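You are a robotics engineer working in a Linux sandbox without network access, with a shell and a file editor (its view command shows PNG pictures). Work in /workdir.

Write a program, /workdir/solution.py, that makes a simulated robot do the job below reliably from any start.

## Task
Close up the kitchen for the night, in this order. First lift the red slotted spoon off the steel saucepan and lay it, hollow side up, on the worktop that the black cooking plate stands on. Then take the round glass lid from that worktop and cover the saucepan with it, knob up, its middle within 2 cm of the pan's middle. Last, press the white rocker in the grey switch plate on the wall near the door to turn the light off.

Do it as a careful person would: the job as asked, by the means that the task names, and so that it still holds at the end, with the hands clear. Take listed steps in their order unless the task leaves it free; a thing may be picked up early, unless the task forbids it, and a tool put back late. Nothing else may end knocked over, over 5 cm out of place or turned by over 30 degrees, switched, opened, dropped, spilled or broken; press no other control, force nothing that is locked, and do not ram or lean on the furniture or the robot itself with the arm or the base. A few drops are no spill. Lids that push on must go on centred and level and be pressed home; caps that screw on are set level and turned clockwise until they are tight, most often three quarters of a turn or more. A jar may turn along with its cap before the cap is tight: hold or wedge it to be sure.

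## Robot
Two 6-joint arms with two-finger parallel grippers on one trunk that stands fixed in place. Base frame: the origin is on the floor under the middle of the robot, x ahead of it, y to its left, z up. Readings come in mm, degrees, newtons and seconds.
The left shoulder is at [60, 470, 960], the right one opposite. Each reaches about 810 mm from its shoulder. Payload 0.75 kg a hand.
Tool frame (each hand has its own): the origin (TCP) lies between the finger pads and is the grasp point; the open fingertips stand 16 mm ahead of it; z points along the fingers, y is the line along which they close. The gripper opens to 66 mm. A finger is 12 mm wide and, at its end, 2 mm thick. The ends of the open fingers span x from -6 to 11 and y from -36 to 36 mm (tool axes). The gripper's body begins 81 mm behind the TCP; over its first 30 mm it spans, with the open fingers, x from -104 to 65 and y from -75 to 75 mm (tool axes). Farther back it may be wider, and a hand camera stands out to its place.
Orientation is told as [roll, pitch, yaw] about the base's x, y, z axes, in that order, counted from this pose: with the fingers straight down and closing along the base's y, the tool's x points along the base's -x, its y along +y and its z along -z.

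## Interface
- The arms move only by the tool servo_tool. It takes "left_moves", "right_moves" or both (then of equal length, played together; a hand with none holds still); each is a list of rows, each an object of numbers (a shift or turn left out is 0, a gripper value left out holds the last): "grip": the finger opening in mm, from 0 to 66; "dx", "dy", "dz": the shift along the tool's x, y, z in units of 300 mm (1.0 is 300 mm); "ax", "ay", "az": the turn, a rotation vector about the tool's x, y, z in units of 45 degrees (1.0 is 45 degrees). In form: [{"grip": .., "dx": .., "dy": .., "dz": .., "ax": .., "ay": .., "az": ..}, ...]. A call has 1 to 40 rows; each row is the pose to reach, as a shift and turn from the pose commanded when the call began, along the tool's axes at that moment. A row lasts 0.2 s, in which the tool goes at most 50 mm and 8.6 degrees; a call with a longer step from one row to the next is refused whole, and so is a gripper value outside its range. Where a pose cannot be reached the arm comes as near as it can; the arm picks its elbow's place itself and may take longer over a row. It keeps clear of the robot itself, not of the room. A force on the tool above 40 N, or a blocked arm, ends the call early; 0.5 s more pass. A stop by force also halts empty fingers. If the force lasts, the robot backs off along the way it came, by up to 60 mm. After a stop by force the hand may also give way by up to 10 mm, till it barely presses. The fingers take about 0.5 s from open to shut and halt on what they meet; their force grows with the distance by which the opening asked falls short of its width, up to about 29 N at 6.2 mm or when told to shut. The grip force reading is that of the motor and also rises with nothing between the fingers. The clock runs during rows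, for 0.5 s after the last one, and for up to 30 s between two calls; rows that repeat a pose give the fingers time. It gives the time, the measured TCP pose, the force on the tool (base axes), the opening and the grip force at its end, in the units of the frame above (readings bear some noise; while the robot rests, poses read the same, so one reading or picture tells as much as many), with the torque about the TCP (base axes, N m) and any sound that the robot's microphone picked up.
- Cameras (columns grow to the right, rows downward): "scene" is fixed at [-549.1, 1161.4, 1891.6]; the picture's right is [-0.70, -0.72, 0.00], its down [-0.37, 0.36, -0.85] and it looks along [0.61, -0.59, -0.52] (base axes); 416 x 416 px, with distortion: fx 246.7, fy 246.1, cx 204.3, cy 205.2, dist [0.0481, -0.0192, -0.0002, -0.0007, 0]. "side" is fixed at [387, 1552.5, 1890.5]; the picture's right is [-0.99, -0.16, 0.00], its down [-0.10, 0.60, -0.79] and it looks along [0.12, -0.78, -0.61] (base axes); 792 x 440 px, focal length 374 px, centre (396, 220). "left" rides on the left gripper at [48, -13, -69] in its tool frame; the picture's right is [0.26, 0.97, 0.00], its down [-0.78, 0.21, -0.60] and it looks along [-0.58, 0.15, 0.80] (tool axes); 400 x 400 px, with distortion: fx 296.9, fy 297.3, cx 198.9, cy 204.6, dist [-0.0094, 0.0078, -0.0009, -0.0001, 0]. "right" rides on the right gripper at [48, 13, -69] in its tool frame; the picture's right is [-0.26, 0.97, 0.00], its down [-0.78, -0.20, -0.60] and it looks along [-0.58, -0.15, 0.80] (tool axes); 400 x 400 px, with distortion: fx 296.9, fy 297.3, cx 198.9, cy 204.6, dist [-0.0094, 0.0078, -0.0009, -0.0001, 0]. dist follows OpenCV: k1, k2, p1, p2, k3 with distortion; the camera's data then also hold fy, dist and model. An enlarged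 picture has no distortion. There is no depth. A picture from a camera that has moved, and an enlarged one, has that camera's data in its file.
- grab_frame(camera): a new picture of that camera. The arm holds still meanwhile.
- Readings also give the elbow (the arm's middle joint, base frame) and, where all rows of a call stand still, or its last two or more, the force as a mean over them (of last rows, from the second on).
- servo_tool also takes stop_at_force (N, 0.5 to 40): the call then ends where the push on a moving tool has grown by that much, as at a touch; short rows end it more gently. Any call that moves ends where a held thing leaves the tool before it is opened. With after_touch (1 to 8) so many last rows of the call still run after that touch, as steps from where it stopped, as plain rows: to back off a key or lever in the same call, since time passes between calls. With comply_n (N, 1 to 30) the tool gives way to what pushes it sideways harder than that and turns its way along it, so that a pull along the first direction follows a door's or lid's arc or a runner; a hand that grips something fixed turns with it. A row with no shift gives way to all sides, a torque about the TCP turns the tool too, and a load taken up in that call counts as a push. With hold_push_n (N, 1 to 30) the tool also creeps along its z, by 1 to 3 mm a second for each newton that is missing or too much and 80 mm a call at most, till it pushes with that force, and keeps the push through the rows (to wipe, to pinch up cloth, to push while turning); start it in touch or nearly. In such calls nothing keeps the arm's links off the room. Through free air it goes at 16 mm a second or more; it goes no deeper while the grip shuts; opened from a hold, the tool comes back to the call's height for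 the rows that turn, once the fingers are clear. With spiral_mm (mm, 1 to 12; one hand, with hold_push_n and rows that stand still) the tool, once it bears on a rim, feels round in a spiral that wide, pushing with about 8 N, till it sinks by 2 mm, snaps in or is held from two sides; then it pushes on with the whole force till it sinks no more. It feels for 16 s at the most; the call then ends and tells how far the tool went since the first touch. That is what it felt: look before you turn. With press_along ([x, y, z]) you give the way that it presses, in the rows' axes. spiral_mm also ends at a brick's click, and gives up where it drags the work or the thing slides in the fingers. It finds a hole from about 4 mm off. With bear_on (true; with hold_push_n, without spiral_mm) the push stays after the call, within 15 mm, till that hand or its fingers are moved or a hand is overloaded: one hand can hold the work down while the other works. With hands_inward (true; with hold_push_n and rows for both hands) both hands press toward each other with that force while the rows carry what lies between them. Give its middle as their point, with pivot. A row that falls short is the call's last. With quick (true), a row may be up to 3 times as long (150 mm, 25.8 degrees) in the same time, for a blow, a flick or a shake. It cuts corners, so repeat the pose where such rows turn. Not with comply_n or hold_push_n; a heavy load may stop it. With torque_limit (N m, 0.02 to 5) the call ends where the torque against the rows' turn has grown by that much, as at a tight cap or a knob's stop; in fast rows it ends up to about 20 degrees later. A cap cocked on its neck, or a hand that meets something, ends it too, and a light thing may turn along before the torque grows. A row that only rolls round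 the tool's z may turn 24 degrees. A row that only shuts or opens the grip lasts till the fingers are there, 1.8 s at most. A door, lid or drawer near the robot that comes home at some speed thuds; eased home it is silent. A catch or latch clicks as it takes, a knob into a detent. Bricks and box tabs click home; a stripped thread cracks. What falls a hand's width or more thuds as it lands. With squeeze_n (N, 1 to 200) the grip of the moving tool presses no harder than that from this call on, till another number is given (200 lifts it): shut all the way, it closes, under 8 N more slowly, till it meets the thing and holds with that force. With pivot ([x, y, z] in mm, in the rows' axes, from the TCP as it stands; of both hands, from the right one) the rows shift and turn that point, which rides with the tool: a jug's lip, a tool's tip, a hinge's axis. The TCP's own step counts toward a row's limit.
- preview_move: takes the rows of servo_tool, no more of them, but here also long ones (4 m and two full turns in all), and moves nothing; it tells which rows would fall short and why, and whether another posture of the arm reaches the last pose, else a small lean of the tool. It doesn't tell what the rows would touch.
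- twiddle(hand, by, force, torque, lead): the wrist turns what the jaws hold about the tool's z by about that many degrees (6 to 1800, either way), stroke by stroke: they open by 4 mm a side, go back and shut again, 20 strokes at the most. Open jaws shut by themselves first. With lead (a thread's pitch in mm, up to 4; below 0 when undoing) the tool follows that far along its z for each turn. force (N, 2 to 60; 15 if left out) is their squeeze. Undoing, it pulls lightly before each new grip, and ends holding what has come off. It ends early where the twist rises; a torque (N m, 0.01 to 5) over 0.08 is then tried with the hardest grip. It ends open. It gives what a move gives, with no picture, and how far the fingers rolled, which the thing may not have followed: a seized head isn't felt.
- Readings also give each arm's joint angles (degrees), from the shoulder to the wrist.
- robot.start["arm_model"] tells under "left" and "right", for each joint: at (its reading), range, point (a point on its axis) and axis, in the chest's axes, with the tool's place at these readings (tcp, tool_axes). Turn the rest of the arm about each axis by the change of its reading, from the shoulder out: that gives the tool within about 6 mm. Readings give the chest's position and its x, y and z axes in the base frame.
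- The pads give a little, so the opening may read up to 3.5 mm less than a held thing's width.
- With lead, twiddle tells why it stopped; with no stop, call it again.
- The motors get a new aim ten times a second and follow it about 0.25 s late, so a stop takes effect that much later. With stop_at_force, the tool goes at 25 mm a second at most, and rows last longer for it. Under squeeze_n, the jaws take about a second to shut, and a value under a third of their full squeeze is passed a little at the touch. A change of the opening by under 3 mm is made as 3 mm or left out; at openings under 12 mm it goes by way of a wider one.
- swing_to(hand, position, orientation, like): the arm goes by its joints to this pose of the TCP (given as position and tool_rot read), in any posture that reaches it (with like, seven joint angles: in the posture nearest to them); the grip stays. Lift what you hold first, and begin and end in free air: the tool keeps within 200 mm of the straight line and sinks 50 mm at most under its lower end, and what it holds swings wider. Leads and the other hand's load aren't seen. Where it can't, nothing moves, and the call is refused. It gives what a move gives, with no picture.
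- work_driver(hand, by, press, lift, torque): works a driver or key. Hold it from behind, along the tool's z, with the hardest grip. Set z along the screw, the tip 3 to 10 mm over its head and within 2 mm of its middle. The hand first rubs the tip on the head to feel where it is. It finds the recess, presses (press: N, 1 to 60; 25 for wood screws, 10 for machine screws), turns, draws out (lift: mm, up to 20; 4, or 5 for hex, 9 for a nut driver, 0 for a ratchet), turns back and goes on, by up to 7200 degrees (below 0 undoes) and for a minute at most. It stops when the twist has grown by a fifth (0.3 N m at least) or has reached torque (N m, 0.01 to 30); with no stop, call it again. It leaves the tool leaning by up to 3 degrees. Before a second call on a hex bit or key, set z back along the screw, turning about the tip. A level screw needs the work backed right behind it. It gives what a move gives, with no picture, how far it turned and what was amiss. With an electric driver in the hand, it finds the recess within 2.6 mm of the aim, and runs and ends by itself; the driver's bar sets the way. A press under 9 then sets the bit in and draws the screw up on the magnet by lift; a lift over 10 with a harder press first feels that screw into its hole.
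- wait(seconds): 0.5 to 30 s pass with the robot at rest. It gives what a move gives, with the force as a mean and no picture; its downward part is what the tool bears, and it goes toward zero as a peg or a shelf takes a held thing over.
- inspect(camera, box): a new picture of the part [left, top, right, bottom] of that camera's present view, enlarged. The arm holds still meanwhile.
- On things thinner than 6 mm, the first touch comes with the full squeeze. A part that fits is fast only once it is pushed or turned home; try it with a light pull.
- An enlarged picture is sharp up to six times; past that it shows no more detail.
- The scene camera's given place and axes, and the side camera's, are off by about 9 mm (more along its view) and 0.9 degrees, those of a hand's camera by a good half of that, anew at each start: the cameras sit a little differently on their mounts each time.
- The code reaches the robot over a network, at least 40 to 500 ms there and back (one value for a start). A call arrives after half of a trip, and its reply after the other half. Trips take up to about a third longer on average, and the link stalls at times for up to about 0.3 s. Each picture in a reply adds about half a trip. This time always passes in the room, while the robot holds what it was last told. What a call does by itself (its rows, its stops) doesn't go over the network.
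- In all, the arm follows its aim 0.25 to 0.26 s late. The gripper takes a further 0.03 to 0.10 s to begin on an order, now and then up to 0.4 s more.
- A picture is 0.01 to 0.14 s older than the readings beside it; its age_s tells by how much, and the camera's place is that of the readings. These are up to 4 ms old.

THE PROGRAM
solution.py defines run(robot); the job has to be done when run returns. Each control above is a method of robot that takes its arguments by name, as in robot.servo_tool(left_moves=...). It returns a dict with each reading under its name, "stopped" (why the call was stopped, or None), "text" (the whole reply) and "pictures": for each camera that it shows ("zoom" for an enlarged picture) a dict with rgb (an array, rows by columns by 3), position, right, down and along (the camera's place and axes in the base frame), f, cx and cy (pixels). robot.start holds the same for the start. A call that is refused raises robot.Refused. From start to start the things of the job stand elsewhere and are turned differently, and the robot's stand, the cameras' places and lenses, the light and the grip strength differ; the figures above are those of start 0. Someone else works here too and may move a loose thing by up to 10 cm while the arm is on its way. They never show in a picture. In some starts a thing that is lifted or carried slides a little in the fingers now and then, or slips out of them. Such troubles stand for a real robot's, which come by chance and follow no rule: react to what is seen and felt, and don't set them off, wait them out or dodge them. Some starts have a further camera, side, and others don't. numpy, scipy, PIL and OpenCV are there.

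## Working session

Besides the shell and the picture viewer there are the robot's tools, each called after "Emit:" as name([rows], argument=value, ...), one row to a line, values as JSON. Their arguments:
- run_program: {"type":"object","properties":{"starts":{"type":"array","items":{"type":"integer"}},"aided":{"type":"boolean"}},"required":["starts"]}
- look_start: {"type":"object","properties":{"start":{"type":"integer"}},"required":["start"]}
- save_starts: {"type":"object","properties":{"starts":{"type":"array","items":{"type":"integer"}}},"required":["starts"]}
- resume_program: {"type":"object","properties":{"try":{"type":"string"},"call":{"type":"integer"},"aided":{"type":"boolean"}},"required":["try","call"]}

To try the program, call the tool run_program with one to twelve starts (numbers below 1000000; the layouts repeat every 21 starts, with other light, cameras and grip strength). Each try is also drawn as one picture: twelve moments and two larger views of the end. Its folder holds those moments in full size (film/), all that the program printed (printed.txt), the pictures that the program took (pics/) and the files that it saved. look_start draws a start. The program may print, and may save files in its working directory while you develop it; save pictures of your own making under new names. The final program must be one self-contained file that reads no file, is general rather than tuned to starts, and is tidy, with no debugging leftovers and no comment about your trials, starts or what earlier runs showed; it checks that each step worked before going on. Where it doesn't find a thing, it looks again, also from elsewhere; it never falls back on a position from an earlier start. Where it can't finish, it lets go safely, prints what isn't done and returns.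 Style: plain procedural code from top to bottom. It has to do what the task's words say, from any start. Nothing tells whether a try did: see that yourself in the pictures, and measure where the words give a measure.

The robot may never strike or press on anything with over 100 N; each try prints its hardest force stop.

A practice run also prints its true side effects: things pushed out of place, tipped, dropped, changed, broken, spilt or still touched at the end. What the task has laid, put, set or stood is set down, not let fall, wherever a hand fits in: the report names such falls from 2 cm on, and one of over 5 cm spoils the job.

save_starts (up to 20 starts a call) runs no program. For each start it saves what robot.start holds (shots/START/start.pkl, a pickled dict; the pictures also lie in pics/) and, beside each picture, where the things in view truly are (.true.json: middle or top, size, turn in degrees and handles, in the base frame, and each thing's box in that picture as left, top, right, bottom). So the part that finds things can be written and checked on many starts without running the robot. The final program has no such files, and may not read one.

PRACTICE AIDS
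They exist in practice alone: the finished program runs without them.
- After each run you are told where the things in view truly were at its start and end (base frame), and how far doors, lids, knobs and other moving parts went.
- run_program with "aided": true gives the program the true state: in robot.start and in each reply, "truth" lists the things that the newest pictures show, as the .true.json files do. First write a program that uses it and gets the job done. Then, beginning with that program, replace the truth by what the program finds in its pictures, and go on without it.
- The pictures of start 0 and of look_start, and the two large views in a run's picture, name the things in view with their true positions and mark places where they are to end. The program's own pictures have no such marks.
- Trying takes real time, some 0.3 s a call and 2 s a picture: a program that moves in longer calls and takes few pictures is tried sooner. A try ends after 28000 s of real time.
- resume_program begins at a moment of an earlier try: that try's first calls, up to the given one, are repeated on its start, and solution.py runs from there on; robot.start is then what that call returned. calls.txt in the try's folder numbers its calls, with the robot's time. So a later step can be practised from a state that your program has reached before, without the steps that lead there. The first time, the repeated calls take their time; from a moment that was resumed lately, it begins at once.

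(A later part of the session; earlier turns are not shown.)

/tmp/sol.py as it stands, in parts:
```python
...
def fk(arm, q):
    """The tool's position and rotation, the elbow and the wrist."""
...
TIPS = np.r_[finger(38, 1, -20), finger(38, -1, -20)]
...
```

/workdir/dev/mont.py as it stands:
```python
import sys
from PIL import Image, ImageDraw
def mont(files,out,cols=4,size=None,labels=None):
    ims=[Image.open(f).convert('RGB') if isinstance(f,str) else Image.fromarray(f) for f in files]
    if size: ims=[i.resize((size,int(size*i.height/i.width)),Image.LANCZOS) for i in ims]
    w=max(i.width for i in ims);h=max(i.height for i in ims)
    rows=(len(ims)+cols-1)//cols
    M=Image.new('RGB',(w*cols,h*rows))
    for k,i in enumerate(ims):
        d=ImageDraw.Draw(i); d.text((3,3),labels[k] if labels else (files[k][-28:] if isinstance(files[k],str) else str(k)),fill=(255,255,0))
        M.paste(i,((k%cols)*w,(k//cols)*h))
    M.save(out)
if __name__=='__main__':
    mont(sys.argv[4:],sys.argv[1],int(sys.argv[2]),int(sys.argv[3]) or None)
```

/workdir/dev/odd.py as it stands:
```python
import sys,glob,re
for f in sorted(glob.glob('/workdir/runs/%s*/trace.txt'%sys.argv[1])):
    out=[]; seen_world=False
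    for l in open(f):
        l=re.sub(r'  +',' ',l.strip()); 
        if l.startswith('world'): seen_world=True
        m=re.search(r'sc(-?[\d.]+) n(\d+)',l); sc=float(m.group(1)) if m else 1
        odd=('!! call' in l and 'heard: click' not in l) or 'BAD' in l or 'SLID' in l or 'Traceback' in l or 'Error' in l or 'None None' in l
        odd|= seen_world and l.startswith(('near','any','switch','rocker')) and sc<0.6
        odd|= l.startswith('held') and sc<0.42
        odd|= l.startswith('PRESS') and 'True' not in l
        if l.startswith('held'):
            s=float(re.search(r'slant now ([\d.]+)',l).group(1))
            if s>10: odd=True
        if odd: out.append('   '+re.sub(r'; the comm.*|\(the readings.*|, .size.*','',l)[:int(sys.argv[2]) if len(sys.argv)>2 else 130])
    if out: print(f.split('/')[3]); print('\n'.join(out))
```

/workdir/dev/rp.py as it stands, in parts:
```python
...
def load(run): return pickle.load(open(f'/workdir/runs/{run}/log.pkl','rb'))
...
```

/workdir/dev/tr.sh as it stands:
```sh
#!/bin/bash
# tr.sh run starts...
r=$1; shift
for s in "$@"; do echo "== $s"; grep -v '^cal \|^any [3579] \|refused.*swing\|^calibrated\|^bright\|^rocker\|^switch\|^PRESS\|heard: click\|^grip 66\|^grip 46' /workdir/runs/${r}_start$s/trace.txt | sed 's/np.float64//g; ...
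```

View /workdir/runs/028_start221/film.png

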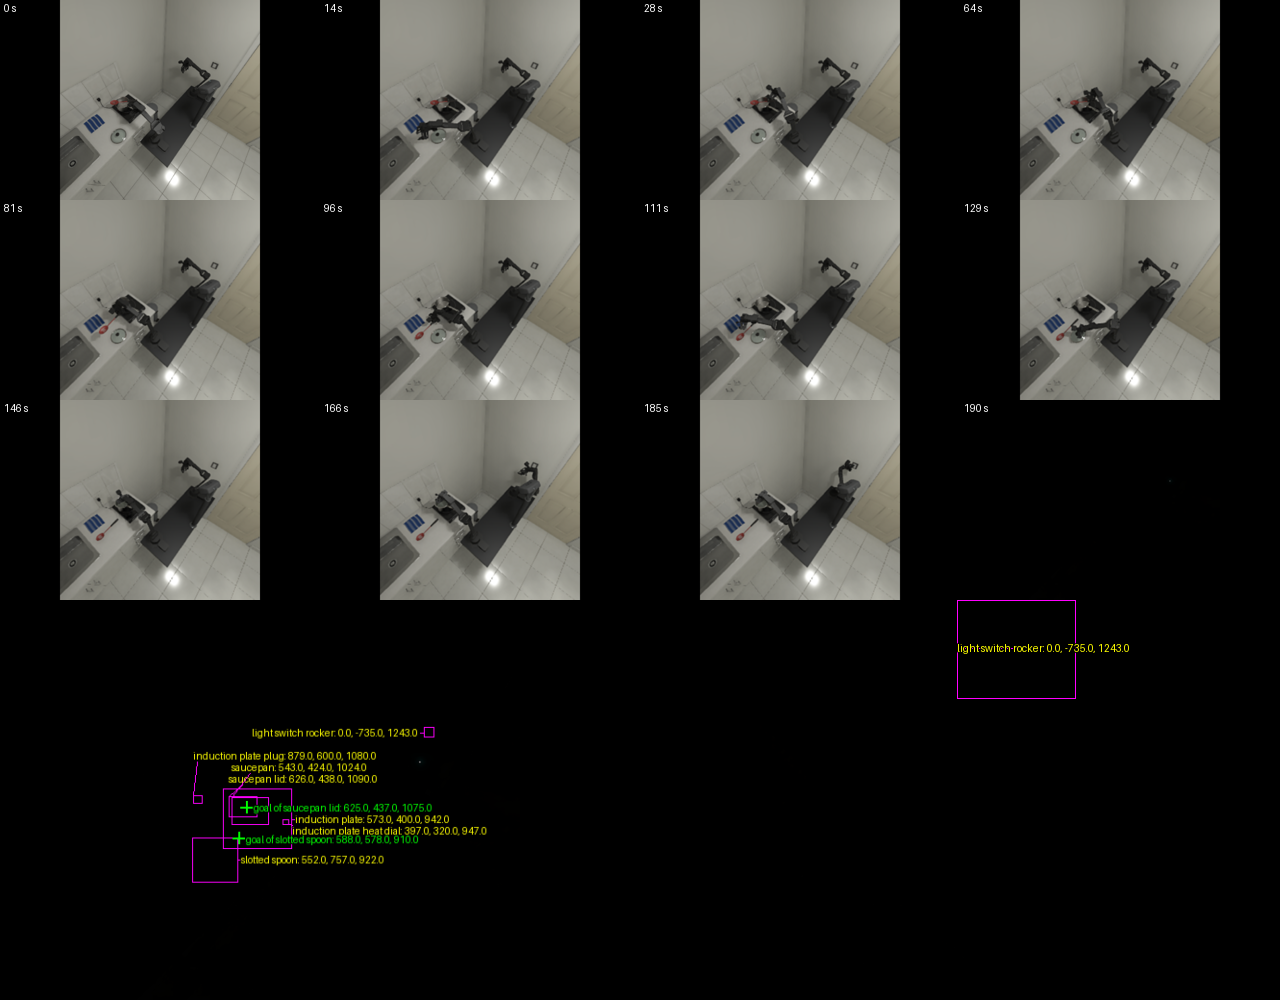

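Emit:
run_program(starts=[222,223,224,225,226,227,228,229,230,231,232,233], aided=false)

```text
start 222: the program ran to its end; ended at 204 s after 96 calls; force stops 0; side effects: none; picture: runs/029_start222/film.png
truly, at the start (base frame, mm): slotted spoon middle [616.0, 378.0, 1078.0], turned 68.0 degrees; right sink unit worktop top [588.0, 578.0, 910.0], turned -90.0 degrees; saucepan lid middle [528.0, 798.0, 939.0], turned -159.0 degrees; saucepan middle [551.0, 361.0, 1024.0], turned -152.0 degrees; light switch rocker middle [0.0, -735.0, 1243.0], turned to 7.0 degrees (shut -7.0, open 7.0); induction plate heat dial middle [397.0, 320.0, 947.0], turned to 210.0 degrees (shut 210.0, open 0.0); induction plate middle [573.0, 400.0, 942.0], turned -90.0 degrees; top sink unit drawer middle [525.0, 521.0, 787.0], slid to 0.0 (shut 0.0, open 475.0)
truly, at the end (base frame, mm): slotted spoon middle [514.0, 632.0, 922.0], turned 12.0 degrees; right sink unit worktop top [588.0, 578.0, 910.0], turned -90.0 degrees; saucepan lid middle [626.0, 400.0, 1090.0], turned 158.0 degrees; saucepan middle [551.0, 361.0, 1024.0], turned -152.0 degrees; light switch rocker middle [0.0, -735.0, 1243.0], turned to -7.0 degrees (shut -7.0, open 7.0); induction plate middle [573.0, 400.0, 942.0], turned -90.0 degrees; induction plate heat dial middle [397.0, 320.0, 947.0], turned to 210.0 degrees (shut 210.0, open 0.0); induction plate plug middle [879.0, 600.0, 1080.0], turned -90.0 degrees
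truly, parts that move: light switch rocker turns from -7 (shut) to 7 (open) degrees: 7 at the start, -7 to 7 on the way, -7 at the end; induction plate heat dial turns from 210 (shut) to 0 (open) degrees: 210 at the start, 210 to 210 on the way, 210 at the end; top sink unit drawer slides from 0 (shut) to 475 (open) mm: 0 at the start, 0 to 0 on the way, 0 at the end; second sink unit drawer slides from 0 (shut) to 475 (open) mm: 0 at the start, 0 to 0 on the way, 0 at the end
Done: the spoon lies on the worktop, the lid is on the pan and the light is off.

start 223: the program ran to its end; ended at 200 s after 88 calls; force stops 0; side effects: none; picture: runs/029_start223/film.png
truly, at the start (base frame, mm): slotted spoon middle [602.0, 438.0, 1078.0], turned 55.0 degrees; right sink unit worktop top [588.0, 678.0, 910.0], turned -90.0 degrees; saucepan lid middle [481.0, 874.0, 939.0], turned -71.0 degrees; saucepan middle [535.0, 435.0, 1024.0], turned -165.0 degrees; light switch rocker middle [0.0, -635.0, 1243.0], turned to 7.0 degrees (shut -7.0, open 7.0); induction plate heat dial middle [397.0, 420.0, 947.0], turned to 210.0 degrees (shut 210.0, open 0.0); induction plate middle [573.0, 500.0, 942.0], turned -90.0 degrees
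truly, at the end (base frame, mm): slotted spoon middle [598.0, 738.0, 922.0], turned 9.0 degrees; right sink unit worktop top [588.0, 678.0, 910.0], turned -90.0 degrees; saucepan lid middle [616.0, 457.0, 1090.0], turned -114.0 degrees; saucepan middle [535.0, 435.0, 1024.0], turned -165.0 degrees; light switch rocker middle [0.0, -635.0, 1243.0], turned to -6.9 degrees (shut -7.0, open 7.0); induction plate heat dial middle [397.0, 420.0, 947.0], turned to 210.0 degrees (shut 210.0, open 0.0); induction plate middle [573.0, 500.0, 942.0], turned -90.0 degrees
truly, parts that move: light switch rocker turns from -7 (shut) to 7 (open) degrees: 7 at the start, -6.9 to 7 on the way, -6.9 at the end; induction plate heat dial turns from 210 (shut) to 0 (open) degrees: 210 at the start, 210 to 210 on the way, 210 at the end; top sink unit drawer slides from 0 (shut) to 475 (open) mm: 0 at the start, 0 to 0 on the way, 0 at the end; second sink unit drawer slides from 0 (shut) to 475 (open) mm: 0 at the start, 0 to 0 on the way, 0 at the end
Done: the spoon lies on the worktop, the lid is on the pan and the light is off.

start 224: the program ran to its end; ended at 192 s after 98 calls; force stops 0; side effects: slotted spoon was let fall 2 cm into its place; picture: runs/029_start224/film.png
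truly, at the start (base frame, mm): slotted spoon middle [603.0, 422.0, 1078.0], turned 75.0 degrees; right sink unit worktop top [588.0, 578.0, 910.0], turned -90.0 degrees; saucepan lid middle [531.0, 857.0, 939.0], turned -13.0 degrees; saucepan middle [541.0, 397.0, 1024.0], turned -145.0 degrees; light switch rocker middle [0.0, -735.0, 1243.0], turned to 7.0 degrees (shut -7.0, open 7.0); induction plate heat dial middle [397.0, 320.0, 947.0], turned to 210.0 degrees (shut 210.0, open 0.0); induction plate middle [573.0, 400.0, 942.0], turned -90.0 degrees; top sink unit drawer middle [525.0, 521.0, 787.0], slid to 0.0 (shut 0.0, open 475.0)
truly, at the end (base frame, mm): slotted spoon middle [503.0, 632.0, 922.0], turned 8.0 degrees; right sink unit worktop top [588.0, 578.0, 910.0], turned -90.0 degrees; saucepan lid middle [609.0, 445.0, 1090.0], turned -55.0 degrees; saucepan middle [541.0, 397.0, 1024.0], turned -145.0 degrees; light switch rocker middle [0.0, -735.0, 1243.0], turned to -7.0 degrees (shut -7.0, open 7.0); induction plate middle [573.0, 400.0, 942.0], turned -90.0 degrees; induction plate heat dial middle [397.0, 320.0, 947.0], turned to 210.0 degrees (shut 210.0, open 0.0); induction plate plug middle [879.0, 600.0, 1080.0], turned -90.0 degrees
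truly, parts that move: light switch rocker turns from -7 (shut) to 7 (open) degrees: 7 at the start, -7 to 7 on the way, -7 at the end; induction plate heat dial turns from 210 (shut) to 0 (open) degrees: 210 at the start, 210 to 210 on the way, 210 at the end; top sink unit drawer slides from 0 (shut) to 475 (open) mm: 0 at the start, 0 to 0 on the way, 0 at the end; second sink unit drawer slides from 0 (shut) to 475 (open) mm: 0 at the start, 0 to 0 on the way, 0 at the end; tap lever turns from 0 (shut) to 40 (open) degrees: 0 at the start, 0 to 0 on the way, 0 at the end
Done: the spoon lies on the worktop, the lid is on the pan and the light is off.

start 225: the program ran to its end; ended at 207 s after 94 calls; force stops 0; side effects: none; picture: runs/029_start225/film.png
truly, at the start (base frame, mm): slotted spoon middle [603.0, 489.0, 1078.0], turned 69.0 degrees; right sink unit worktop top [588.0, 678.0, 910.0], turned -90.0 degrees; saucepan lid middle [394.0, 937.0, 939.0], turned 163.0 degrees; saucepan middle [538.0, 471.0, 1024.0], turned -151.0 degrees; light switch rocker middle [0.0, -635.0, 1243.0], turned to 7.0 degrees (shut -7.0, open 7.0); induction plate heat dial middle [397.0, 420.0, 947.0], turned to 210.0 degrees (shut 210.0, open 0.0); induction plate middle [573.0, 500.0, 942.0], turned -90.0 degrees
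truly, at the end (base frame, mm): slotted spoon middle [495.0, 758.0, 922.0], turned 2.0 degrees; right sink unit worktop top [588.0, 678.0, 910.0], turned -90.0 degrees; saucepan lid middle [611.0, 512.0, 1090.0], turned 114.0 degrees; saucepan middle [538.0, 471.0, 1024.0], turned -151.0 degrees; light switch rocker middle [0.0, -635.0, 1243.0], turned to -6.9 degrees (shut -7.0, open 7.0); induction plate middle [573.0, 500.0, 942.0], turned -90.0 degrees; induction plate heat dial middle [397.0, 420.0, 947.0], turned to 210.0 degrees (shut 210.0, open 0.0); induction plate plug middle [879.0, 700.0, 1080.0], turned -90.0 degrees
truly, parts that move: light switch rocker turns from -7 (shut) to 7 (open) degrees: 7 at the start, -6.9 to 7 on the way, -6.9 at the end; induction plate heat dial turns from 210 (shut) to 0 (open) degrees: 210 at the start, 210 to 210 on the way, 210 at the end; top sink unit drawer slides from 0 (shut) to 475 (open) mm: 0 at the start, 0 to 0 on the way, 0 at the end; second sink unit drawer slides from 0 (shut) to 475 (open) mm: 0 at the start, 0 to 0 on the way, 0 at the end
Done: the spoon lies on the worktop, the lid is on the pan and the light is off.

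start 226: the program ran to its end; ended at 186 s after 85 calls; force stops 0; side effects: none; picture: runs/029_start226/film.png
truly, at the start (base frame, mm): slotted spoon middle [644.0, 401.0, 1078.0], turned 10.0 degrees; right sink unit worktop top [638.0, 628.0, 910.0], turned -90.0 degrees; saucepan lid middle [494.0, 841.0, 939.0], turned 14.0 degrees; saucepan middle [595.0, 446.0, 1024.0], turned 150.0 degrees; light switch rocker middle [50.0, -685.0, 1243.0], turned to 7.0 degrees (shut -7.0, open 7.0); induction plate heat dial middle [447.0, 370.0, 947.0], turned to 210.0 degrees (shut 210.0, open 0.0); induction plate middle [623.0, 450.0, 942.0], turned -90.0 degrees
truly, at the end (base frame, mm): slotted spoon middle [548.0, 684.0, 922.0], turned 9.0 degrees; right sink unit worktop top [638.0, 628.0, 910.0], turned -90.0 degrees; saucepan lid middle [667.0, 405.0, 1090.0], turned -32.0 degrees; saucepan middle [595.0, 446.0, 1024.0], turned 150.0 degrees; light switch rocker middle [50.0, -685.0, 1243.0], turned to -6.9 degrees (shut -7.0, open 7.0); induction plate heat dial middle [447.0, 370.0, 947.0], turned to 210.0 degrees (shut 210.0, open 0.0); induction plate middle [623.0, 450.0, 942.0], turned -90.0 degrees; top sink unit drawer middle [575.0, 571.0, 787.0], slid to 0.0 (shut 0.0, open 475.0)
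truly, parts that move: light switch rocker turns from -7 (shut) to 7 (open) degrees: 7 at the start, -6.9 to 7 on the way, -6.9 at the end; induction plate heat dial turns from 210 (shut) to 0 (open) degrees: 210 at the start, 210 to 210 on the way, 210 at the end; top sink unit drawer slides from 0 (shut) to 475 (open) mm: 0 at the start, 0 to 0 on the way, 0 at the end; second sink unit drawer slides from 0 (shut) to 475 (open) mm: 0 at the start, 0 to 0 on the way, 0 at the end
Done: the spoon lies on the worktop, the lid is on the pan and the light is off.

start 227: the program ran to its end; ended at 275 s after 144 calls; force stops 2, the hardest at 40 N; side effects: none; picture: runs/029_start227/film.png
truly, at the start (base frame, mm): slotted spoon middle [688.0, 358.0, 1078.0], turned 42.0 degrees; right sink unit worktop top [688.0, 578.0, 910.0], turned -90.0 degrees; saucepan lid middle [508.0, 883.0, 939.0], turned 27.0 degrees; saucepan middle [623.0, 371.0, 1024.0], turned -178.0 degrees; light switch rocker middle [100.0, -735.0, 1243.0], turned to 7.0 degrees (shut -7.0, open 7.0); induction plate heat dial middle [497.0, 320.0, 947.0], turned to 210.0 degrees (shut 210.0, open 0.0); induction plate middle [673.0, 400.0, 942.0], turned -90.0 degrees
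truly, at the end (base frame, mm): slotted spoon middle [600.0, 635.0, 922.0], turned 13.0 degrees; right sink unit worktop top [688.0, 578.0, 910.0], turned -90.0 degrees; saucepan lid middle [710.0, 372.0, 1093.0], turned -25.0 degrees; saucepan middle [632.0, 370.0, 1024.0], turned -179.0 degrees; light switch rocker middle [100.0, -735.0, 1243.0], turned to -7.0 degrees (shut -7.0, open 7.0); induction plate middle [673.0, 400.0, 942.0], turned -90.0 degrees; induction plate heat dial middle [497.0, 320.0, 947.0], turned to 210.0 degrees (shut 210.0, open 0.0)
truly, parts that move: light switch rocker turns from -7 (shut) to 7 (open) degrees: 7 at the start, -7 to 7 on the way, -7 at the end; induction plate heat dial turns from 210 (shut) to 0 (open) degrees: 210 at the start, 210 to 210 on the way, 210 at the end; top sink unit drawer slides from 0 (shut) to 475 (open) mm: 0 at the start, 0 to 0 on the way, 0 at the end; second sink unit drawer slides from 0 (shut) to 475 (open) mm: 0 at the start, 0 to 0 on the way, 0 at the end
Done: the spoon lies on the worktop, the lid is on the pan and the light is off.

start 228: the program ran to its end; ended at 245 s after 104 calls; force stops 0; side effects: none; picture: runs/029_start228/film.png
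truly, at the start (base frame, mm): slotted spoon middle [511.0, 453.0, 1078.0], turned -68.0 degrees; right sink unit worktop top [588.0, 678.0, 910.0], turned -90.0 degrees; saucepan lid middle [474.0, 806.0, 939.0], turned 83.0 degrees; saucepan middle [546.0, 510.0, 1024.0], turned 72.0 degrees; light switch rocker middle [0.0, -635.0, 1243.0], turned to 7.0 degrees (shut -7.0, open 7.0); induction plate heat dial middle [397.0, 420.0, 947.0], turned to 210.0 degrees (shut 210.0, open 0.0); induction plate middle [573.0, 500.0, 942.0], turned -90.0 degrees
truly, at the end (base frame, mm): slotted spoon middle [342.0, 624.0, 922.0], turned -88.0 degrees; right sink unit worktop top [588.0, 678.0, 910.0], turned -90.0 degrees; saucepan lid middle [520.0, 430.0, 1091.0], turned 36.0 degrees; saucepan middle [546.0, 510.0, 1024.0], turned 72.0 degrees; light switch rocker middle [0.0, -635.0, 1243.0], turned to -6.9 degrees (shut -7.0, open 7.0); induction plate heat dial middle [397.0, 420.0, 947.0], turned to 210.0 degrees (shut 210.0, open 0.0); induction plate middle [573.0, 500.0, 942.0], turned -90.0 degrees
truly, parts that move: light switch rocker turns from -7 (shut) to 7 (open) degrees: 7 at the start, -6.9 to 7 on the way, -6.9 at the end; induction plate heat dial turns from 210 (shut) to 0 (open) degrees: 210 at the start, 210 to 210 on the way, 210 at the end; top sink unit drawer slides from 0 (shut) to 475 (open) mm: 0 at the start, 0 to 0 on the way, 0 at the end; second sink unit drawer slides from 0 (shut) to 475 (open) mm: 0 at the start, 0 to 0 on the way, 0 at the end
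Done: the spoon lies on the worktop, the lid is on the pan and the light is off.

start 229: the program ran to its end; ended at 205 s after 85 calls; force stops 0; side effects: none; picture: runs/029_start229/film.png
truly, at the start (base frame, mm): slotted spoon middle [612.0, 516.0, 1078.0], turned 93.0 degrees; right sink unit worktop top [588.0, 678.0, 910.0], turned -90.0 degrees; saucepan lid middle [466.0, 843.0, 939.0], turned 149.0 degrees; saucepan middle [560.0, 473.0, 1024.0], turned -128.0 degrees; light switch rocker middle [0.0, -635.0, 1243.0], turned to 7.0 degrees (shut -7.0, open 7.0); induction plate heat dial middle [397.0, 420.0, 947.0], turned to 210.0 degrees (shut 210.0, open 0.0); induction plate middle [573.0, 500.0, 942.0], turned -90.0 degrees
truly, at the end (base frame, mm): slotted spoon middle [509.0, 716.0, 922.0], turned 9.0 degrees; right sink unit worktop top [588.0, 678.0, 910.0], turned -90.0 degrees; saucepan lid middle [611.0, 540.0, 1090.0], turned 114.0 degrees; saucepan middle [560.0, 473.0, 1024.0], turned -128.0 degrees; light switch rocker middle [0.0, -635.0, 1243.0], turned to -6.9 degrees (shut -7.0, open 7.0); induction plate middle [573.0, 500.0, 942.0], turned -90.0 degrees; induction plate heat dial middle [397.0, 420.0, 947.0], turned to 210.0 degrees (shut 210.0, open 0.0); induction plate plug middle [879.0, 700.0, 1080.0], turned -90.0 degrees
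truly, parts that move: light switch rocker turns from -7 (shut) to 7 (open) degrees: 7 at the start, -6.9 to 7 on the way, -6.9 at the end; induction plate heat dial turns from 210 (shut) to 0 (open) degrees: 210 at the start, 210 to 210 on the way, 210 at the end; top sink unit drawer slides from 0 (shut) to 475 (open) mm: 0 at the start, 0 to 0 on the way, 0 at the end; second sink unit drawer slides from 0 (shut) to 475 (open) mm: 0 at the start, 0 to 0 on the way, 0 at the end
Done: the spoon lies on the worktop, the lid is on the pan and the light is off.

start 230: the program ran to its end; ended at 211 s after 91 calls; force stops 0; side effects: slotted spoon was let fall 2 cm into its place; picture: runs/029_start230/film.png
truly, at the start (base frame, mm): slotted spoon middle [550.0, 532.0, 1078.0], turned 134.0 degrees; right sink unit worktop top [588.0, 678.0, 910.0], turned -90.0 degrees; saucepan lid middle [431.0, 863.0, 939.0], turned -162.0 degrees; saucepan middle [540.0, 466.0, 1024.0], turned -86.0 degrees; light switch rocker middle [0.0, -635.0, 1243.0], turned to 7.0 degrees (shut -7.0, open 7.0); induction plate heat dial middle [397.0, 420.0, 947.0], turned to 210.0 degrees (shut 210.0, open 0.0); induction plate middle [573.0, 500.0, 942.0], turned -90.0 degrees
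truly, at the end (base frame, mm): slotted spoon middle [476.0, 717.0, 922.0], turned -170.0 degrees; right sink unit worktop top [588.0, 678.0, 910.0], turned -90.0 degrees; saucepan lid middle [533.0, 549.0, 1090.0], turned 161.0 degrees; saucepan middle [540.0, 466.0, 1024.0], turned -86.0 degrees; light switch rocker middle [0.0, -635.0, 1243.0], turned to -6.9 degrees (shut -7.0, open 7.0); induction plate middle [573.0, 500.0, 942.0], turned -90.0 degrees; induction plate heat dial middle [397.0, 420.0, 947.0], turned to 210.0 degrees (shut 210.0, open 0.0)
truly, parts that move: light switch rocker turns from -7 (shut) to 7 (open) degrees: 7 at the start, -6.9 to 7 on the way, -6.9 at the end; induction plate heat dial turns from 210 (shut) to 0 (open) degrees: 210 at the start, 210 to 210 on the way, 210 at the end; top sink unit drawer slides from 0 (shut) to 475 (open) mm: 0 at the start, 0 to 0 on the way, 0 at the end; second sink unit drawer slides from 0 (shut) to 475 (open) mm: 0 at the start, 0 to 0 on the way, 0 at the end
Done: the spoon lies on the worktop, the lid is on the pan and the light is off.

start 231: the program ran to its end; ended at 202 s after 100 calls; force stops 0; side effects: none; picture: runs/029_start231/film.png
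truly, at the start (base frame, mm): slotted spoon middle [642.0, 442.0, 1078.0], turned 40.0 degrees; right sink unit worktop top [638.0, 678.0, 910.0], turned -90.0 degrees; saucepan lid middle [544.0, 987.0, 939.0], turned 55.0 degrees; saucepan middle [577.0, 456.0, 1024.0], turned -180.0 degrees; light switch rocker middle [50.0, -635.0, 1243.0], turned to 7.0 degrees (shut -7.0, open 7.0); induction plate heat dial middle [447.0, 420.0, 947.0], turned to 210.0 degrees (shut 210.0, open 0.0); induction plate middle [623.0, 500.0, 942.0], turned -90.0 degrees
truly, at the end (base frame, mm): slotted spoon middle [554.0, 738.0, 922.0], turned 9.0 degrees; right sink unit worktop top [638.0, 678.0, 910.0], turned -90.0 degrees; saucepan lid middle [660.0, 457.0, 1090.0], turned 6.0 degrees; saucepan middle [577.0, 456.0, 1024.0], turned -180.0 degrees; light switch rocker middle [50.0, -635.0, 1243.0], turned to -6.9 degrees (shut -7.0, open 7.0); induction plate middle [623.0, 500.0, 942.0], turned -90.0 degrees; induction plate heat dial middle [447.0, 420.0, 947.0], turned to 210.0 degrees (shut 210.0, open 0.0)
truly, parts that move: light switch rocker turns from -7 (shut) to 7 (open) degrees: 7 at the start, -6.9 to 7 on the way, -6.9 at the end; induction plate heat dial turns from 210 (shut) to 0 (open) degrees: 210 at the start, 210 to 210 on the way, 210 at the end; top sink unit drawer slides from 0 (shut) to 475 (open) mm: 0 at the start, 0 to 0 on the way, 0 at the end; second sink unit drawer slides from 0 (shut) to 475 (open) mm: 0 at the start, 0 to 0 on the way, 0 at the end
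Done: the spoon lies on the worktop, the lid is on the pan and the light is off.

start 232: the program ran to its end; ended at 211 s after 91 calls; force stops 0; side effects: none; picture: runs/029_start232/film.png
truly, at the start (base frame, mm): slotted spoon middle [660.0, 509.0, 1078.0], turned 82.0 degrees; right sink unit worktop top [588.0, 678.0, 910.0], turned -90.0 degrees; saucepan lid middle [489.0, 989.0, 939.0], turned 8.0 degrees; saucepan middle [601.0, 476.0, 1024.0], turned -138.0 degrees; light switch rocker middle [0.0, -635.0, 1243.0], turned to 7.0 degrees (shut -7.0, open 7.0); induction plate heat dial middle [397.0, 420.0, 947.0], turned to 210.0 degrees (shut 210.0, open 0.0); induction plate middle [573.0, 500.0, 942.0], turned -90.0 degrees
truly, at the end (base frame, mm): slotted spoon middle [502.0, 735.0, 922.0], turned 14.0 degrees; right sink unit worktop top [588.0, 678.0, 910.0], turned -90.0 degrees; saucepan lid middle [663.0, 533.0, 1090.0], turned -36.0 degrees; saucepan middle [601.0, 476.0, 1024.0], turned -138.0 degrees; light switch rocker middle [0.0, -635.0, 1243.0], turned to -6.9 degrees (shut -7.0, open 7.0); induction plate middle [573.0, 500.0, 942.0], turned -90.0 degrees; induction plate heat dial middle [397.0, 420.0, 947.0], turned to 210.0 degrees (shut 210.0, open 0.0); induction plate plug middle [879.0, 700.0, 1080.0], turned -90.0 degrees
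truly, parts that move: light switch rocker turns from -7 (shut) to 7 (open) degrees: 7 at the start, -6.9 to 7 on the way, -6.9 at the end; induction plate heat dial turns from 210 (shut) to 0 (open) degrees: 210 at the start, 210 to 210 on the way, 210 at the end; top sink unit drawer slides from 0 (shut) to 475 (open) mm: 0 at the start, 0 to 0 on the way, 0 at the end; second sink unit drawer slides from 0 (shut) to 475 (open) mm: 0 at the start, 0 to 0 on the way, 0 at the end
Done: the spoon lies on the worktop, the lid is on the pan and the light is off.

start 233: the program ran to its end; ended at 206 s after 94 calls; force stops 0; side effects: none; picture: runs/029_start233/film.png
truly, at the start (base frame, mm): slotted spoon middle [592.0, 418.0, 1078.0], turned 31.0 degrees; right sink unit worktop top [588.0, 678.0, 910.0], turned -90.0 degrees; saucepan lid middle [489.0, 870.0, 939.0], turned -93.0 degrees; saucepan middle [530.0, 443.0, 1024.0], turned 171.0 degrees; light switch rocker middle [0.0, -635.0, 1243.0], turned to 7.0 degrees (shut -7.0, open 7.0); induction plate heat dial middle [397.0, 420.0, 947.0], turned to 210.0 degrees (shut 210.0, open 0.0); induction plate middle [573.0, 500.0, 942.0], turned -90.0 degrees
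truly, at the end (base frame, mm): slotted spoon middle [614.0, 736.0, 922.0], turned 9.0 degrees; right sink unit worktop top [588.0, 678.0, 910.0], turned -90.0 degrees; saucepan lid middle [612.0, 429.0, 1090.0], turned -144.0 degrees; saucepan middle [530.0, 443.0, 1024.0], turned 171.0 degrees; light switch rocker middle [0.0, -635.0, 1243.0], turned to -6.9 degrees (shut -7.0, open 7.0); induction plate middle [573.0, 500.0, 942.0], turned -90.0 degrees; induction plate heat dial middle [397.0, 420.0, 947.0], turned to 210.0 degrees (shut 210.0, open 0.0)
truly, parts that move: light switch rocker turns from -7 (shut) to 7 (open) degrees: 7 at the start, -6.9 to 7 on the way, -6.9 at the end; induction plate heat dial turns from 210 (shut) to 0 (open) degrees: 210 at the start, 210 to 210 on the way, 210 at the end; top sink unit drawer slides from 0 (shut) to 475 (open) mm: 0 at the start, 0 to 0 on the way, 0 at the end; second sink unit drawer slides from 0 (shut) to 475 (open) mm: 0 at the start, 0 to 0 on the way, 0 at the end; third sink unit drawer slides from 0 (shut) to 475 (open) mm: 0 at the start, 0 to 0 on the way, 0 at the end; tap lever turns from 0 (shut) to 40 (open) degrees: 0 at the start, 0 to 0 on the way, 0 at the end
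Done: the spoon lies on the worktop, the lid is on the pan and the light is off.
```

```bash
cd /workdir && python3 dev/odd.py 029 170; W=190 dev/tr.sh 029 224 230 | grep -i 'spoon\|==\|grip\|!!' | cut -c1-190; cat /tmp/hist.py
```

```text
029_start222
   LID OK [-0.2 1.6 4.4] slant 0.4 true None None
   switch 83 sc0.55 n91 [9 8] p[ -9.7 -742.3 1227.6] sl88.4 [-25. -48. 0. 126. -94. 99. 78.]
029_start223
   LID OK [-1.6 -0.3 3.8] slant 1.2 true None None
029_start224
   LID OK [-1.9 -0.8 4.6] slant 0.4 true None None
029_start225
   LID OK [-1.2 1.5 4.7] slant 0.6 true None None
029_start226
   LID OK [-1.8 -0.8 2.5] slant 1.2 true None None
029_start227
   held 30 spoon sc0.62 n136 [4 7 9] p[-91. 0.2 28.2] sl131.9 w 19.0 change [ 5.5 3.4 -2.8] [14.7 0.2 0.8] slant now 15.5 true tilt None
   !! call 58 stopped in row 4 (left hand): the force on the tool passed its limit at 40 N 
   !! call 59 stopped in row 1 (left hand): the force on the tool passed its limit at 40 N 
   SLID HOME
   SLID HOME
   LID OK [ 8.5 -1.9 2.6] slant 2.9 true None None
029_start228
   LID OK [-2.8 -0.4 4.7] slant 0.8 true None None
029_start229
   LID OK [-0.1 2. 3.8] slant 0.4 true None None
029_start230
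   LID OK [0.4 1.6 3.4] slant 0.3 true None None
029_start231
   LID OK [2.6 0.3 2.7] slant 0.2 true None None
   !! call 74 None ["right hand out of reach, approached as far as the arm can: row 7 (row 7: the arm would meet the robot's body; short by 7.0 mm and 0.0 degrees)"]
   PRESS False [-12.1 44.5 14.3] [ 1.1 1.4 10.3]
029_start232
   LID OK [-0.2 1.7 4.2] slant 0.3 true None None
029_start233
   near 43 lid 12 sc0.10 n39 [3 0 1] p[492.3 885.7 924.6] sl1.1 d [ 9.5 13.5 5.6] true None
   LID OK [-0.8 -0.1 4.7] slant 0.4 true None None
== 224
world {'pan': (([ 610.1, 447.9, 1064.6]), -144), 'lid': (([530.1, 859.7, 918.5]), 0), 'spoon': (([ 604.7, 425.5, 1074.5]), 75)} true [None, None, None] None
choose spoon 10500 [ 18. 20. 0. 63. -12. 73. 97.] [ 581.8 342.1 1075. ] 0.4s
near 23 spoon 12 sc0.84 n136 [7 6 8] p[ 601.7 420.2 1078.3] sl1.5 d [-3. -5.3 3.7] true None
near 23 spoon 12 sc0.84 n269 [4 5 5 7 6] p[ 605.1 425.9 1074.8] sl0.7 d [0.4 0.4 0.2] true None
choose spoon 1 [ 18. 20. 0. 63. -12. 74. 96.] [ 582.5 342.4 1075.6] 0.0s
grip 40 -> 40.0 tcp [ 558.4 338.6 1123. ]
grip 0 -> 19.6 tcp [ 580.8 341.5 1071.8]
held 30 spoon sc0.57 n118 [5 2 9] p[-80.1 -3.1 10.6] sl150.6 w 19.6 change [ 7.1 0.4 -2.3] [ 3.6 1. -1.1] slant now 3.8 true tilt None
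choose spoon 9200 [-38. 12. 0. 104. 31. 71. -39.] [418.2 628.4 938. ] 0.0s
held 34 spoon sc0.66 n131 [6 3 9] p[-83.2 -2.8 13. ] sl150.4 w 19.6 change [-3.2 0.3 2.4] [0.2 0. 0.1] slant now 0.3 true tilt None
choose spoon 9104 [-39. 12. 0. 104. 31. 71. -40.] [414.6 628.6 938.1] 0.0s
grip 38 -> 37.4 tcp [415.4 627.2 938.7]
any 41 spoon sc0.96 n85 [8 6 9] p[502.4 633.6 918.4] sl11.4 OK true None 1.0s
SPOON OK [502. 633.6 919. ] None
grip 0 -> 37.8 tcp [529.3 858.8 959.5]
grip 0 -> 0.0 tcp [ 21.3 -684.3 1288.4]
== 230
world {'pan': (([ 535.3, 552.3, 1064.6]), -84), 'lid': (([431.1, 862.6, 918.5]), 0), 'spoon': (([ 551.3, 536.6, 1075.3]), 135)} true [None, None, None] None
choose spoon 10500 [ -6. 35. 0. 37. 15. 95. 132.] [ 611.4 476.6 1075.5] 0.4s
near 24 spoon 12 sc0.80 n160 [8 7 8] p[ 553.5 534.1 1076.8] sl2.0 d [ 2.2 -2.5 1.5] true None
near 24 spoon 12 sc0.79 n287 [8 0 8 7 8] p[ 553.5 534.3 1078.2] sl0.8 d [ 2.1 -2.3 2.9] true None
choose spoon 1 [ -6. 36. 0. 35. 15. 96. 133.] [ 613.4 474.1 1077.6] 0.0s
grip 40 -> 40.0 tcp [ 583.4 490.9 1122.3]
grip 0 -> 20.2 tcp [ 615. 472.9 1071.5]
held 31 spoon sc0.73 n133 [8 0 8] p[-89.8 0.5 -31.7] sl160.9 w 20.2 change [-9.8 1.1 2.6] [-10.4 4.7 0.8] slant now 9.3 true tilt None
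choose spoon 726 [-34. 40. 0. 56. 16. 74. 157.] [567.1 743. 932.9] 0.0s
held 34 spoon sc0.73 n128 [7 0 8] p[-84.2 -0.7 -35.3] sl153.4 w 20.0 change [ 5.7 -1.3 -3.6] [-9. -2.2 -1.6] slant now 8.9 true tilt None
choose spoon 782 [-37. 40. 0. 57. 26. 75. 154.] [563.4 741.1 935.3] 0.0s
grip 38 -> 38.0 tcp [562.9 741.5 935.9]
any 45 spoon sc0.96 n108 [8 9 9] p[476.8 719.5 920.4] sl4.6 OK true None 1.6s
SPOON OK [477.1 719.4 919. ] None
grip 0 -> 37.0 tcp [432.2 862.1 960.7]
grip 0 -> 0.0 tcp [ -7.3 -563.7 1305.9]
exec(open('/workdir/dev/rp.py').read())
L=load(sys.argv[1]); a,b=int(sys.argv[2]),int(sys.argv[3])
for l in L:
    if l['tag']=='servo_tool' and a<=l['n']<=b:
        T={t['name']:t for t in l.get('truth') or []}
        s=' '.join('%s%s y%s t%s'%(k[-5:],np.array(T[k]['centre']).astype(int),T[k].get('yaw'),T[k].get('tilt')) for k in ('saucepan','slotted spoon','saucepan lid') if k in T and k[-3:] in sys.argv[4])
        print(l['n'],l['tag'][:4],len(l['kw'].get('left_moves',[])),np.array(l['left_position']).round(),np.array(l['left_joint angles'])[[3,6]].round(),l['left_gripper_width'],np.array(l['left_ft_force']).round(),s,(l['stopped'] or '')[:18])
```

Emit:
run_program(starts=[224,230,227], aided=true)

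```text
start 224: the program ran to its end; ended at 191 s after 99 calls; force stops 0; side effects: none; picture: runs/030_start224/film.png
truly, at the start (base frame, mm): slotted spoon middle [603.0, 422.0, 1078.0], turned 75.0 degrees; right sink unit worktop top [588.0, 578.0, 910.0], turned -90.0 degrees; saucepan lid middle [531.0, 857.0, 939.0], turned -13.0 degrees; saucepan middle [541.0, 397.0, 1024.0], turned -145.0 degrees; light switch rocker middle [0.0, -735.0, 1243.0], turned to 7.0 degrees (shut -7.0, open 7.0); induction plate heat dial middle [397.0, 320.0, 947.0], turned to 210.0 degrees (shut 210.0, open 0.0); induction plate middle [573.0, 400.0, 942.0], turned -90.0 degrees; top sink unit drawer middle [525.0, 521.0, 787.0], slid to 0.0 (shut 0.0, open 475.0)
truly, at the end (base frame, mm): slotted spoon middle [497.0, 669.0, 922.0], turned -16.0 degrees; right sink unit worktop top [588.0, 578.0, 910.0], turned -90.0 degrees; saucepan lid middle [609.0, 444.0, 1090.0], turned -55.0 degrees; saucepan middle [541.0, 397.0, 1024.0], turned -145.0 degrees; light switch rocker middle [0.0, -735.0, 1243.0], turned to -6.9 degrees (shut -7.0, open 7.0); induction plate middle [573.0, 400.0, 942.0], turned -90.0 degrees; induction plate heat dial middle [397.0, 320.0, 947.0], turned to 210.0 degrees (shut 210.0, open 0.0); induction plate plug middle [879.0, 600.0, 1080.0], turned -90.0 degrees
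truly, parts that move: light switch rocker turns from -7 (shut) to 7 (open) degrees: 7 at the start, -6.9 to 7 on the way, -6.9 at the end; induction plate heat dial turns from 210 (shut) to 0 (open) degrees: 210 at the start, 210 to 210 on the way, 210 at the end; top sink unit drawer slides from 0 (shut) to 475 (open) mm: 0 at the start, 0 to 0 on the way, 0 at the end; second sink unit drawer slides from 0 (shut) to 475 (open) mm: 0 at the start, 0 to 0 on the way, 0 at the end; tap lever turns from 0 (shut) to 40 (open) degrees: 0 at the start, 0 to 0 on the way, 0 at the end
Done: the spoon lies on the worktop, the lid is on the pan and the light is off.

start 230: the program ran to its end; ended at 220 s after 94 calls; force stops 0; side effects: none; picture: runs/030_start230/film.png
truly, at the start (base frame, mm): slotted spoon middle [550.0, 532.0, 1078.0], turned 134.0 degrees; right sink unit worktop top [588.0, 678.0, 910.0], turned -90.0 degrees; saucepan lid middle [431.0, 863.0, 939.0], turned -162.0 degrees; saucepan middle [540.0, 466.0, 1024.0], turned -86.0 degrees; light switch rocker middle [0.0, -635.0, 1243.0], turned to 7.0 degrees (shut -7.0, open 7.0); induction plate heat dial middle [397.0, 420.0, 947.0], turned to 210.0 degrees (shut 210.0, open 0.0); induction plate middle [573.0, 500.0, 942.0], turned -90.0 degrees
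truly, at the end (base frame, mm): slotted spoon middle [477.0, 714.0, 922.0], turned -171.0 degrees; right sink unit worktop top [588.0, 678.0, 910.0], turned -90.0 degrees; saucepan lid middle [533.0, 549.0, 1090.0], turned 162.0 degrees; saucepan middle [540.0, 466.0, 1024.0], turned -86.0 degrees; light switch rocker middle [0.0, -635.0, 1243.0], turned to -6.9 degrees (shut -7.0, open 7.0); induction plate middle [573.0, 500.0, 942.0], turned -90.0 degrees; induction plate heat dial middle [397.0, 420.0, 947.0], turned to 210.0 degrees (shut 210.0, open 0.0)
truly, parts that move: light switch rocker turns from -7 (shut) to 7 (open) degrees: 7 at the start, -6.9 to 7 on the way, -6.9 at the end; induction plate heat dial turns from 210 (shut) to 0 (open) degrees: 210 at the start, 210 to 210 on the way, 210 at the end; top sink unit drawer slides from 0 (shut) to 475 (open) mm: 0 at the start, 0 to 0 on the way, 0 at the end; second sink unit drawer slides from 0 (shut) to 475 (open) mm: 0 at the start, 0 to 0 on the way, 0 at the end
Done: the spoon lies on the worktop, the lid is on the pan and the light is off.

start 227: the program ran to its end; ended at 197 s after 99 calls; force stops 1, the hardest at 40 N; side effects: none; picture: runs/030_start227/film.png
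truly, at the start (base frame, mm): slotted spoon middle [688.0, 358.0, 1078.0], turned 42.0 degrees; right sink unit worktop top [688.0, 578.0, 910.0], turned -90.0 degrees; saucepan lid middle [508.0, 883.0, 939.0], turned 27.0 degrees; saucepan middle [623.0, 371.0, 1024.0], turned -178.0 degrees; light switch rocker middle [100.0, -735.0, 1243.0], turned to 7.0 degrees (shut -7.0, open 7.0); induction plate heat dial middle [497.0, 320.0, 947.0], turned to 210.0 degrees (shut 210.0, open 0.0); induction plate middle [673.0, 400.0, 942.0], turned -90.0 degrees
truly, at the end (base frame, mm): slotted spoon middle [576.0, 677.0, 922.0], turned -4.0 degrees; right sink unit worktop top [688.0, 578.0, 910.0], turned -90.0 degrees; saucepan lid middle [707.0, 374.0, 1090.0], turned -23.0 degrees; saucepan middle [623.0, 371.0, 1024.0], turned -178.0 degrees; light switch rocker middle [100.0, -735.0, 1243.0], turned to -7.0 degrees (shut -7.0, open 7.0); induction plate middle [673.0, 400.0, 942.0], turned -90.0 degrees; induction plate heat dial middle [497.0, 320.0, 947.0], turned to 210.0 degrees (shut 210.0, open 0.0)
truly, parts that move: light switch rocker turns from -7 (shut) to 7 (open) degrees: 7 at the start, -7 to 7 on the way, -7 at the end; induction plate heat dial turns from 210 (shut) to 0 (open) degrees: 210 at the start, 210 to 210 on the way, 210 at the end; top sink unit drawer slides from 0 (shut) to 475 (open) mm: 0 at the start, 0 to 0 on the way, 0 at the end; second sink unit drawer slides from 0 (shut) to 475 (open) mm: 0 at the start, 0 to 0 on the way, 0 at the end
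Done: the spoon lies on the worktop, the lid is on the pan and the light is off.
```

```bash
cd /workdir && cat > /tmp/rel.py <<'EOF'
exec(open('/workdir/dev/rp.py').read())
import os
for d in sorted(sum((glob.glob('/workdir/runs/%s_start*'%r) for r in sys.argv[1:]),[])):
    L=load(os.path.basename(d)); C=[l for l in L if 'kw' in l]
    for i,l in enumerate(C):
        m=l['kw'].get('left_moves') if l['tag']=='servo_tool' else None
        if m and m[0].get('grip')==38:
            b=C[i-1]; arm=[x for x in C[:i] if 'arm' in x][-1]['arm']
            T={t['name']:t for t in b.get('truth') or []}.get('slotted spoon')
            A={t['name']:t for t in l.get('truth') or []}.get('slotted spoon')
            p,R=fk(arm,np.array(b['left_joint angles'])+arm['off'])[:2]
            tips=(p+TIPS@R.T)[:,2].min()
            held=arm['load'][1]
            hp=held[0]+held[1]@[held[1][:,0]@-held[0],0,-3]
            print(d[-12:],'tcp %.0f tips %.0f'%(p[2],tips),'tilt %.0f side %.0f'%(math.degrees(math.acos(-R[2,2])),math.degrees(math.asin(R[2,1]))),'pinch',hp,'back %.0f'%(held[1][:,0]@held[0]),'F',np.array(b['left_ft_force']).round(),T and (T['centre'][2],T['foot_top_z'],T['tilt']),A and A['centre'][2])
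EOF
python3 /tmp/rel.py 023 024 029 030
```

```text
/023_start15 tcp 932 tips 908 tilt 27 side -15 pinch [0.5 0.4 1.3] back 93 F [1. 2. 6.] (936.0, [919.0, 954.0], 4) 922.0
/023_start16 tcp 933 tips 914 tilt 19 side -0 pinch [-0.3 -0.7 -0.8] back 86 F [3. 0. 6.] (940.0, [923.0, 957.0], 2) 922.0
/023_start17 tcp 940 tips 913 tilt 38 side -30 pinch [ 1.2 -0.5  2.7] back 104 F [2. 4. 6.] (944.0, [926.0, 962.0], 4) 922.0
/023_start18 tcp 930 tips 912 tilt 15 side -0 pinch [ 2.3 -0.2  8.8] back 47 F [4. 1. 4.] (926.0, [910.0, 943.0], 2) 922.0
/023_start19 tcp 936 tips 910 tilt 33 side -33 pinch [ 0.2 -1.5  4.2] back 66 F [7. 4. 5.] (933.0, [911.0, 955.0], 8) 922.0
/023_start20 tcp 930 tips 911 tilt 14 side 6 pinch [ 0.4 -0.4 -1.3] back 91 F [2. 2. 6.] (936.0, [921.0, 951.0], 6) 922.0
s/023_start8 tcp 937 tips 910 tilt 38 side 30 pinch [3.8 1.  8.4] back 35 F [-4. -3.  1.] (942.0, [911.0, 973.0], 29) 922.0
024_start100 tcp 930 tips 911 tilt 19 side -1 pinch [-0.1 -1.1 -0.3] back 79 F [3. 1. 7.] (936.0, [920.0, 953.0], 2) 922.0
024_start101 tcp 939 tips 911 tilt 39 side -33 pinch [1.7 0.9 4.4] back 100 F [3. 1. 6.] (941.0, [925.0, 957.0], 2) 922.0
024_start102 tcp 931 tips 912 tilt 6 side -1 pinch [0.6 0.3 5.8] back 87 F [2. 2. 6.] (934.0, [917.0, 950.0], 3) 922.0
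024_start103 tcp 937 tips 912 tilt 26 side -23 pinch [-0.1 -0.1 -0.3] back 94 F [3. 2. 7.] (944.0, [924.0, 964.0], 4) 922.0
024_start104 tcp 932 tips 913 tilt 14 side 6 pinch [-1.7 -0.7  6.5] back 45 F [3. 2. 5.] (930.0, [897.0, 962.0], 24) 922.0
024_start105 tcp 931 tips 912 tilt 26 side 1 pinch [ 1.7 -0.1  3.7] back 98 F [3. 2. 6.] (935.0, [921.0, 949.0], 1) 922.0
024_start106 tcp 934 tips 909 tilt 23 side -23 pinch [0.1 0.2 1.8] back 88 F [4. 4. 6.] (940.0, [921.0, 960.0], 5) 922.0
024_start107 tcp 930 tips 910 tilt 16 side -3 pinch [0.2 0.4 0.8] back 88 F [2. 2. 5.] (936.0, [920.0, 952.0], 4) 922.0
024_start108 tcp 929 tips 911 tilt 48 side -2 pinch [-6.1  0.1 -5.6] back 119 F [-1.  2.  5.] (926.0, [904.0, 948.0], 6) 922.0
024_start109 tcp 934 tips 913 tilt 18 side 13 pinch [  4.7  -1.5 -22.7] back 74 F [-1. -1.  6.] (956.0, [901.0, 1011.0], 19) 922.0
024_start110 tcp 936 tips 913 tilt 27 side -11 pinch [1.6 0.5 3.5] back 93 F [2. 2. 6.] (939.0, [922.0, 956.0], 3) 922.0
024_start113 tcp 939 tips 912 tilt 42 side 31 pinch [ 4.7 -1.1  8.2] back 43 F [5. 3. 6.] (935.0, [919.0, 951.0], 7) 922.0
029_start222 tcp 938 tips 912 tilt 34 side -32 pinch [ 0.1 -0.8  0.7] back 90 F [2. 2. 6.] None None
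029_start223 tcp 934 tips 913 tilt 22 side -5 pinch [1.3 0.  3.5] back 85 F [0. 0. 3.] None None
029_start224 tcp 939 tips 913 tilt 29 side -27 pinch [-0.5 -1.  -2.6] back 81 F [2. 1. 6.] None None
029_start225 tcp 935 tips 912 tilt 30 side -13 pinch [ 0.4 -0.9  1.1] back 77 F [3. 2. 6.] None None
029_start226 tcp 937 tips 917 tilt 21 side -2 pinch [0.9 0.1 2.5] back 79 F [2. 1. 6.] None None
029_start227 tcp 939 tips 911 tilt 49 side -45 pinch [-0.7  0.3 -1.9] back 95 F [3. 3. 5.] None None
029_start228 tcp 932 tips 912 tilt 8 side -4 pinch [ 0.7 -0.6  5.9] back 93 F [3. 2. 6.] None None
029_start229 tcp 937 tips 912 tilt 28 side -24 pinch [ 1.1 -0.1  4.4] back 81 F [2. 1. 6.] None None
029_start230 tcp 937 tips 914 tilt 27 side 20 pinch [ 0.9 -0.1 -3.2] back 95 F [2. 2. 6.] None None
029_start231 tcp 931 tips 911 tilt 25 side -1 pinch [1.2 1.  2.6] back 100 F [2. 2. 6.] None None
029_start232 tcp 939 tips 912 tilt 34 side -30 pinch [-0.4 -0.2 -1.5] back 79 F [4. 4. 4.] None None
029_start233 tcp 933 tips 914 tilt 15 side -1 pinch [0.3 0.1 1.2] back 86 F [4. 3. 6.] None None
030_start224 tcp 939 tips 913 tilt 29 side -27 pinch [ 0.4 -0.6  2.4] back 96 F [3. 4. 5.] (942.0, [927.0, 957.0], 1) 922.0
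030_start227 tcp 941 tips 913 tilt 57 side -54 pinch [-2.   0.2 -5.6] back 93 F [5. 4. 5.] (950.0, [934.0, 966.0], 2) 927.0
030_start230 tcp 935 tips 912 tilt 24 side 18 pinch [ 0.5 -0.8 -1.4] back 88 F [3. 2. 5.] (938.0, [911.0, 964.0], 23) 922.0
```

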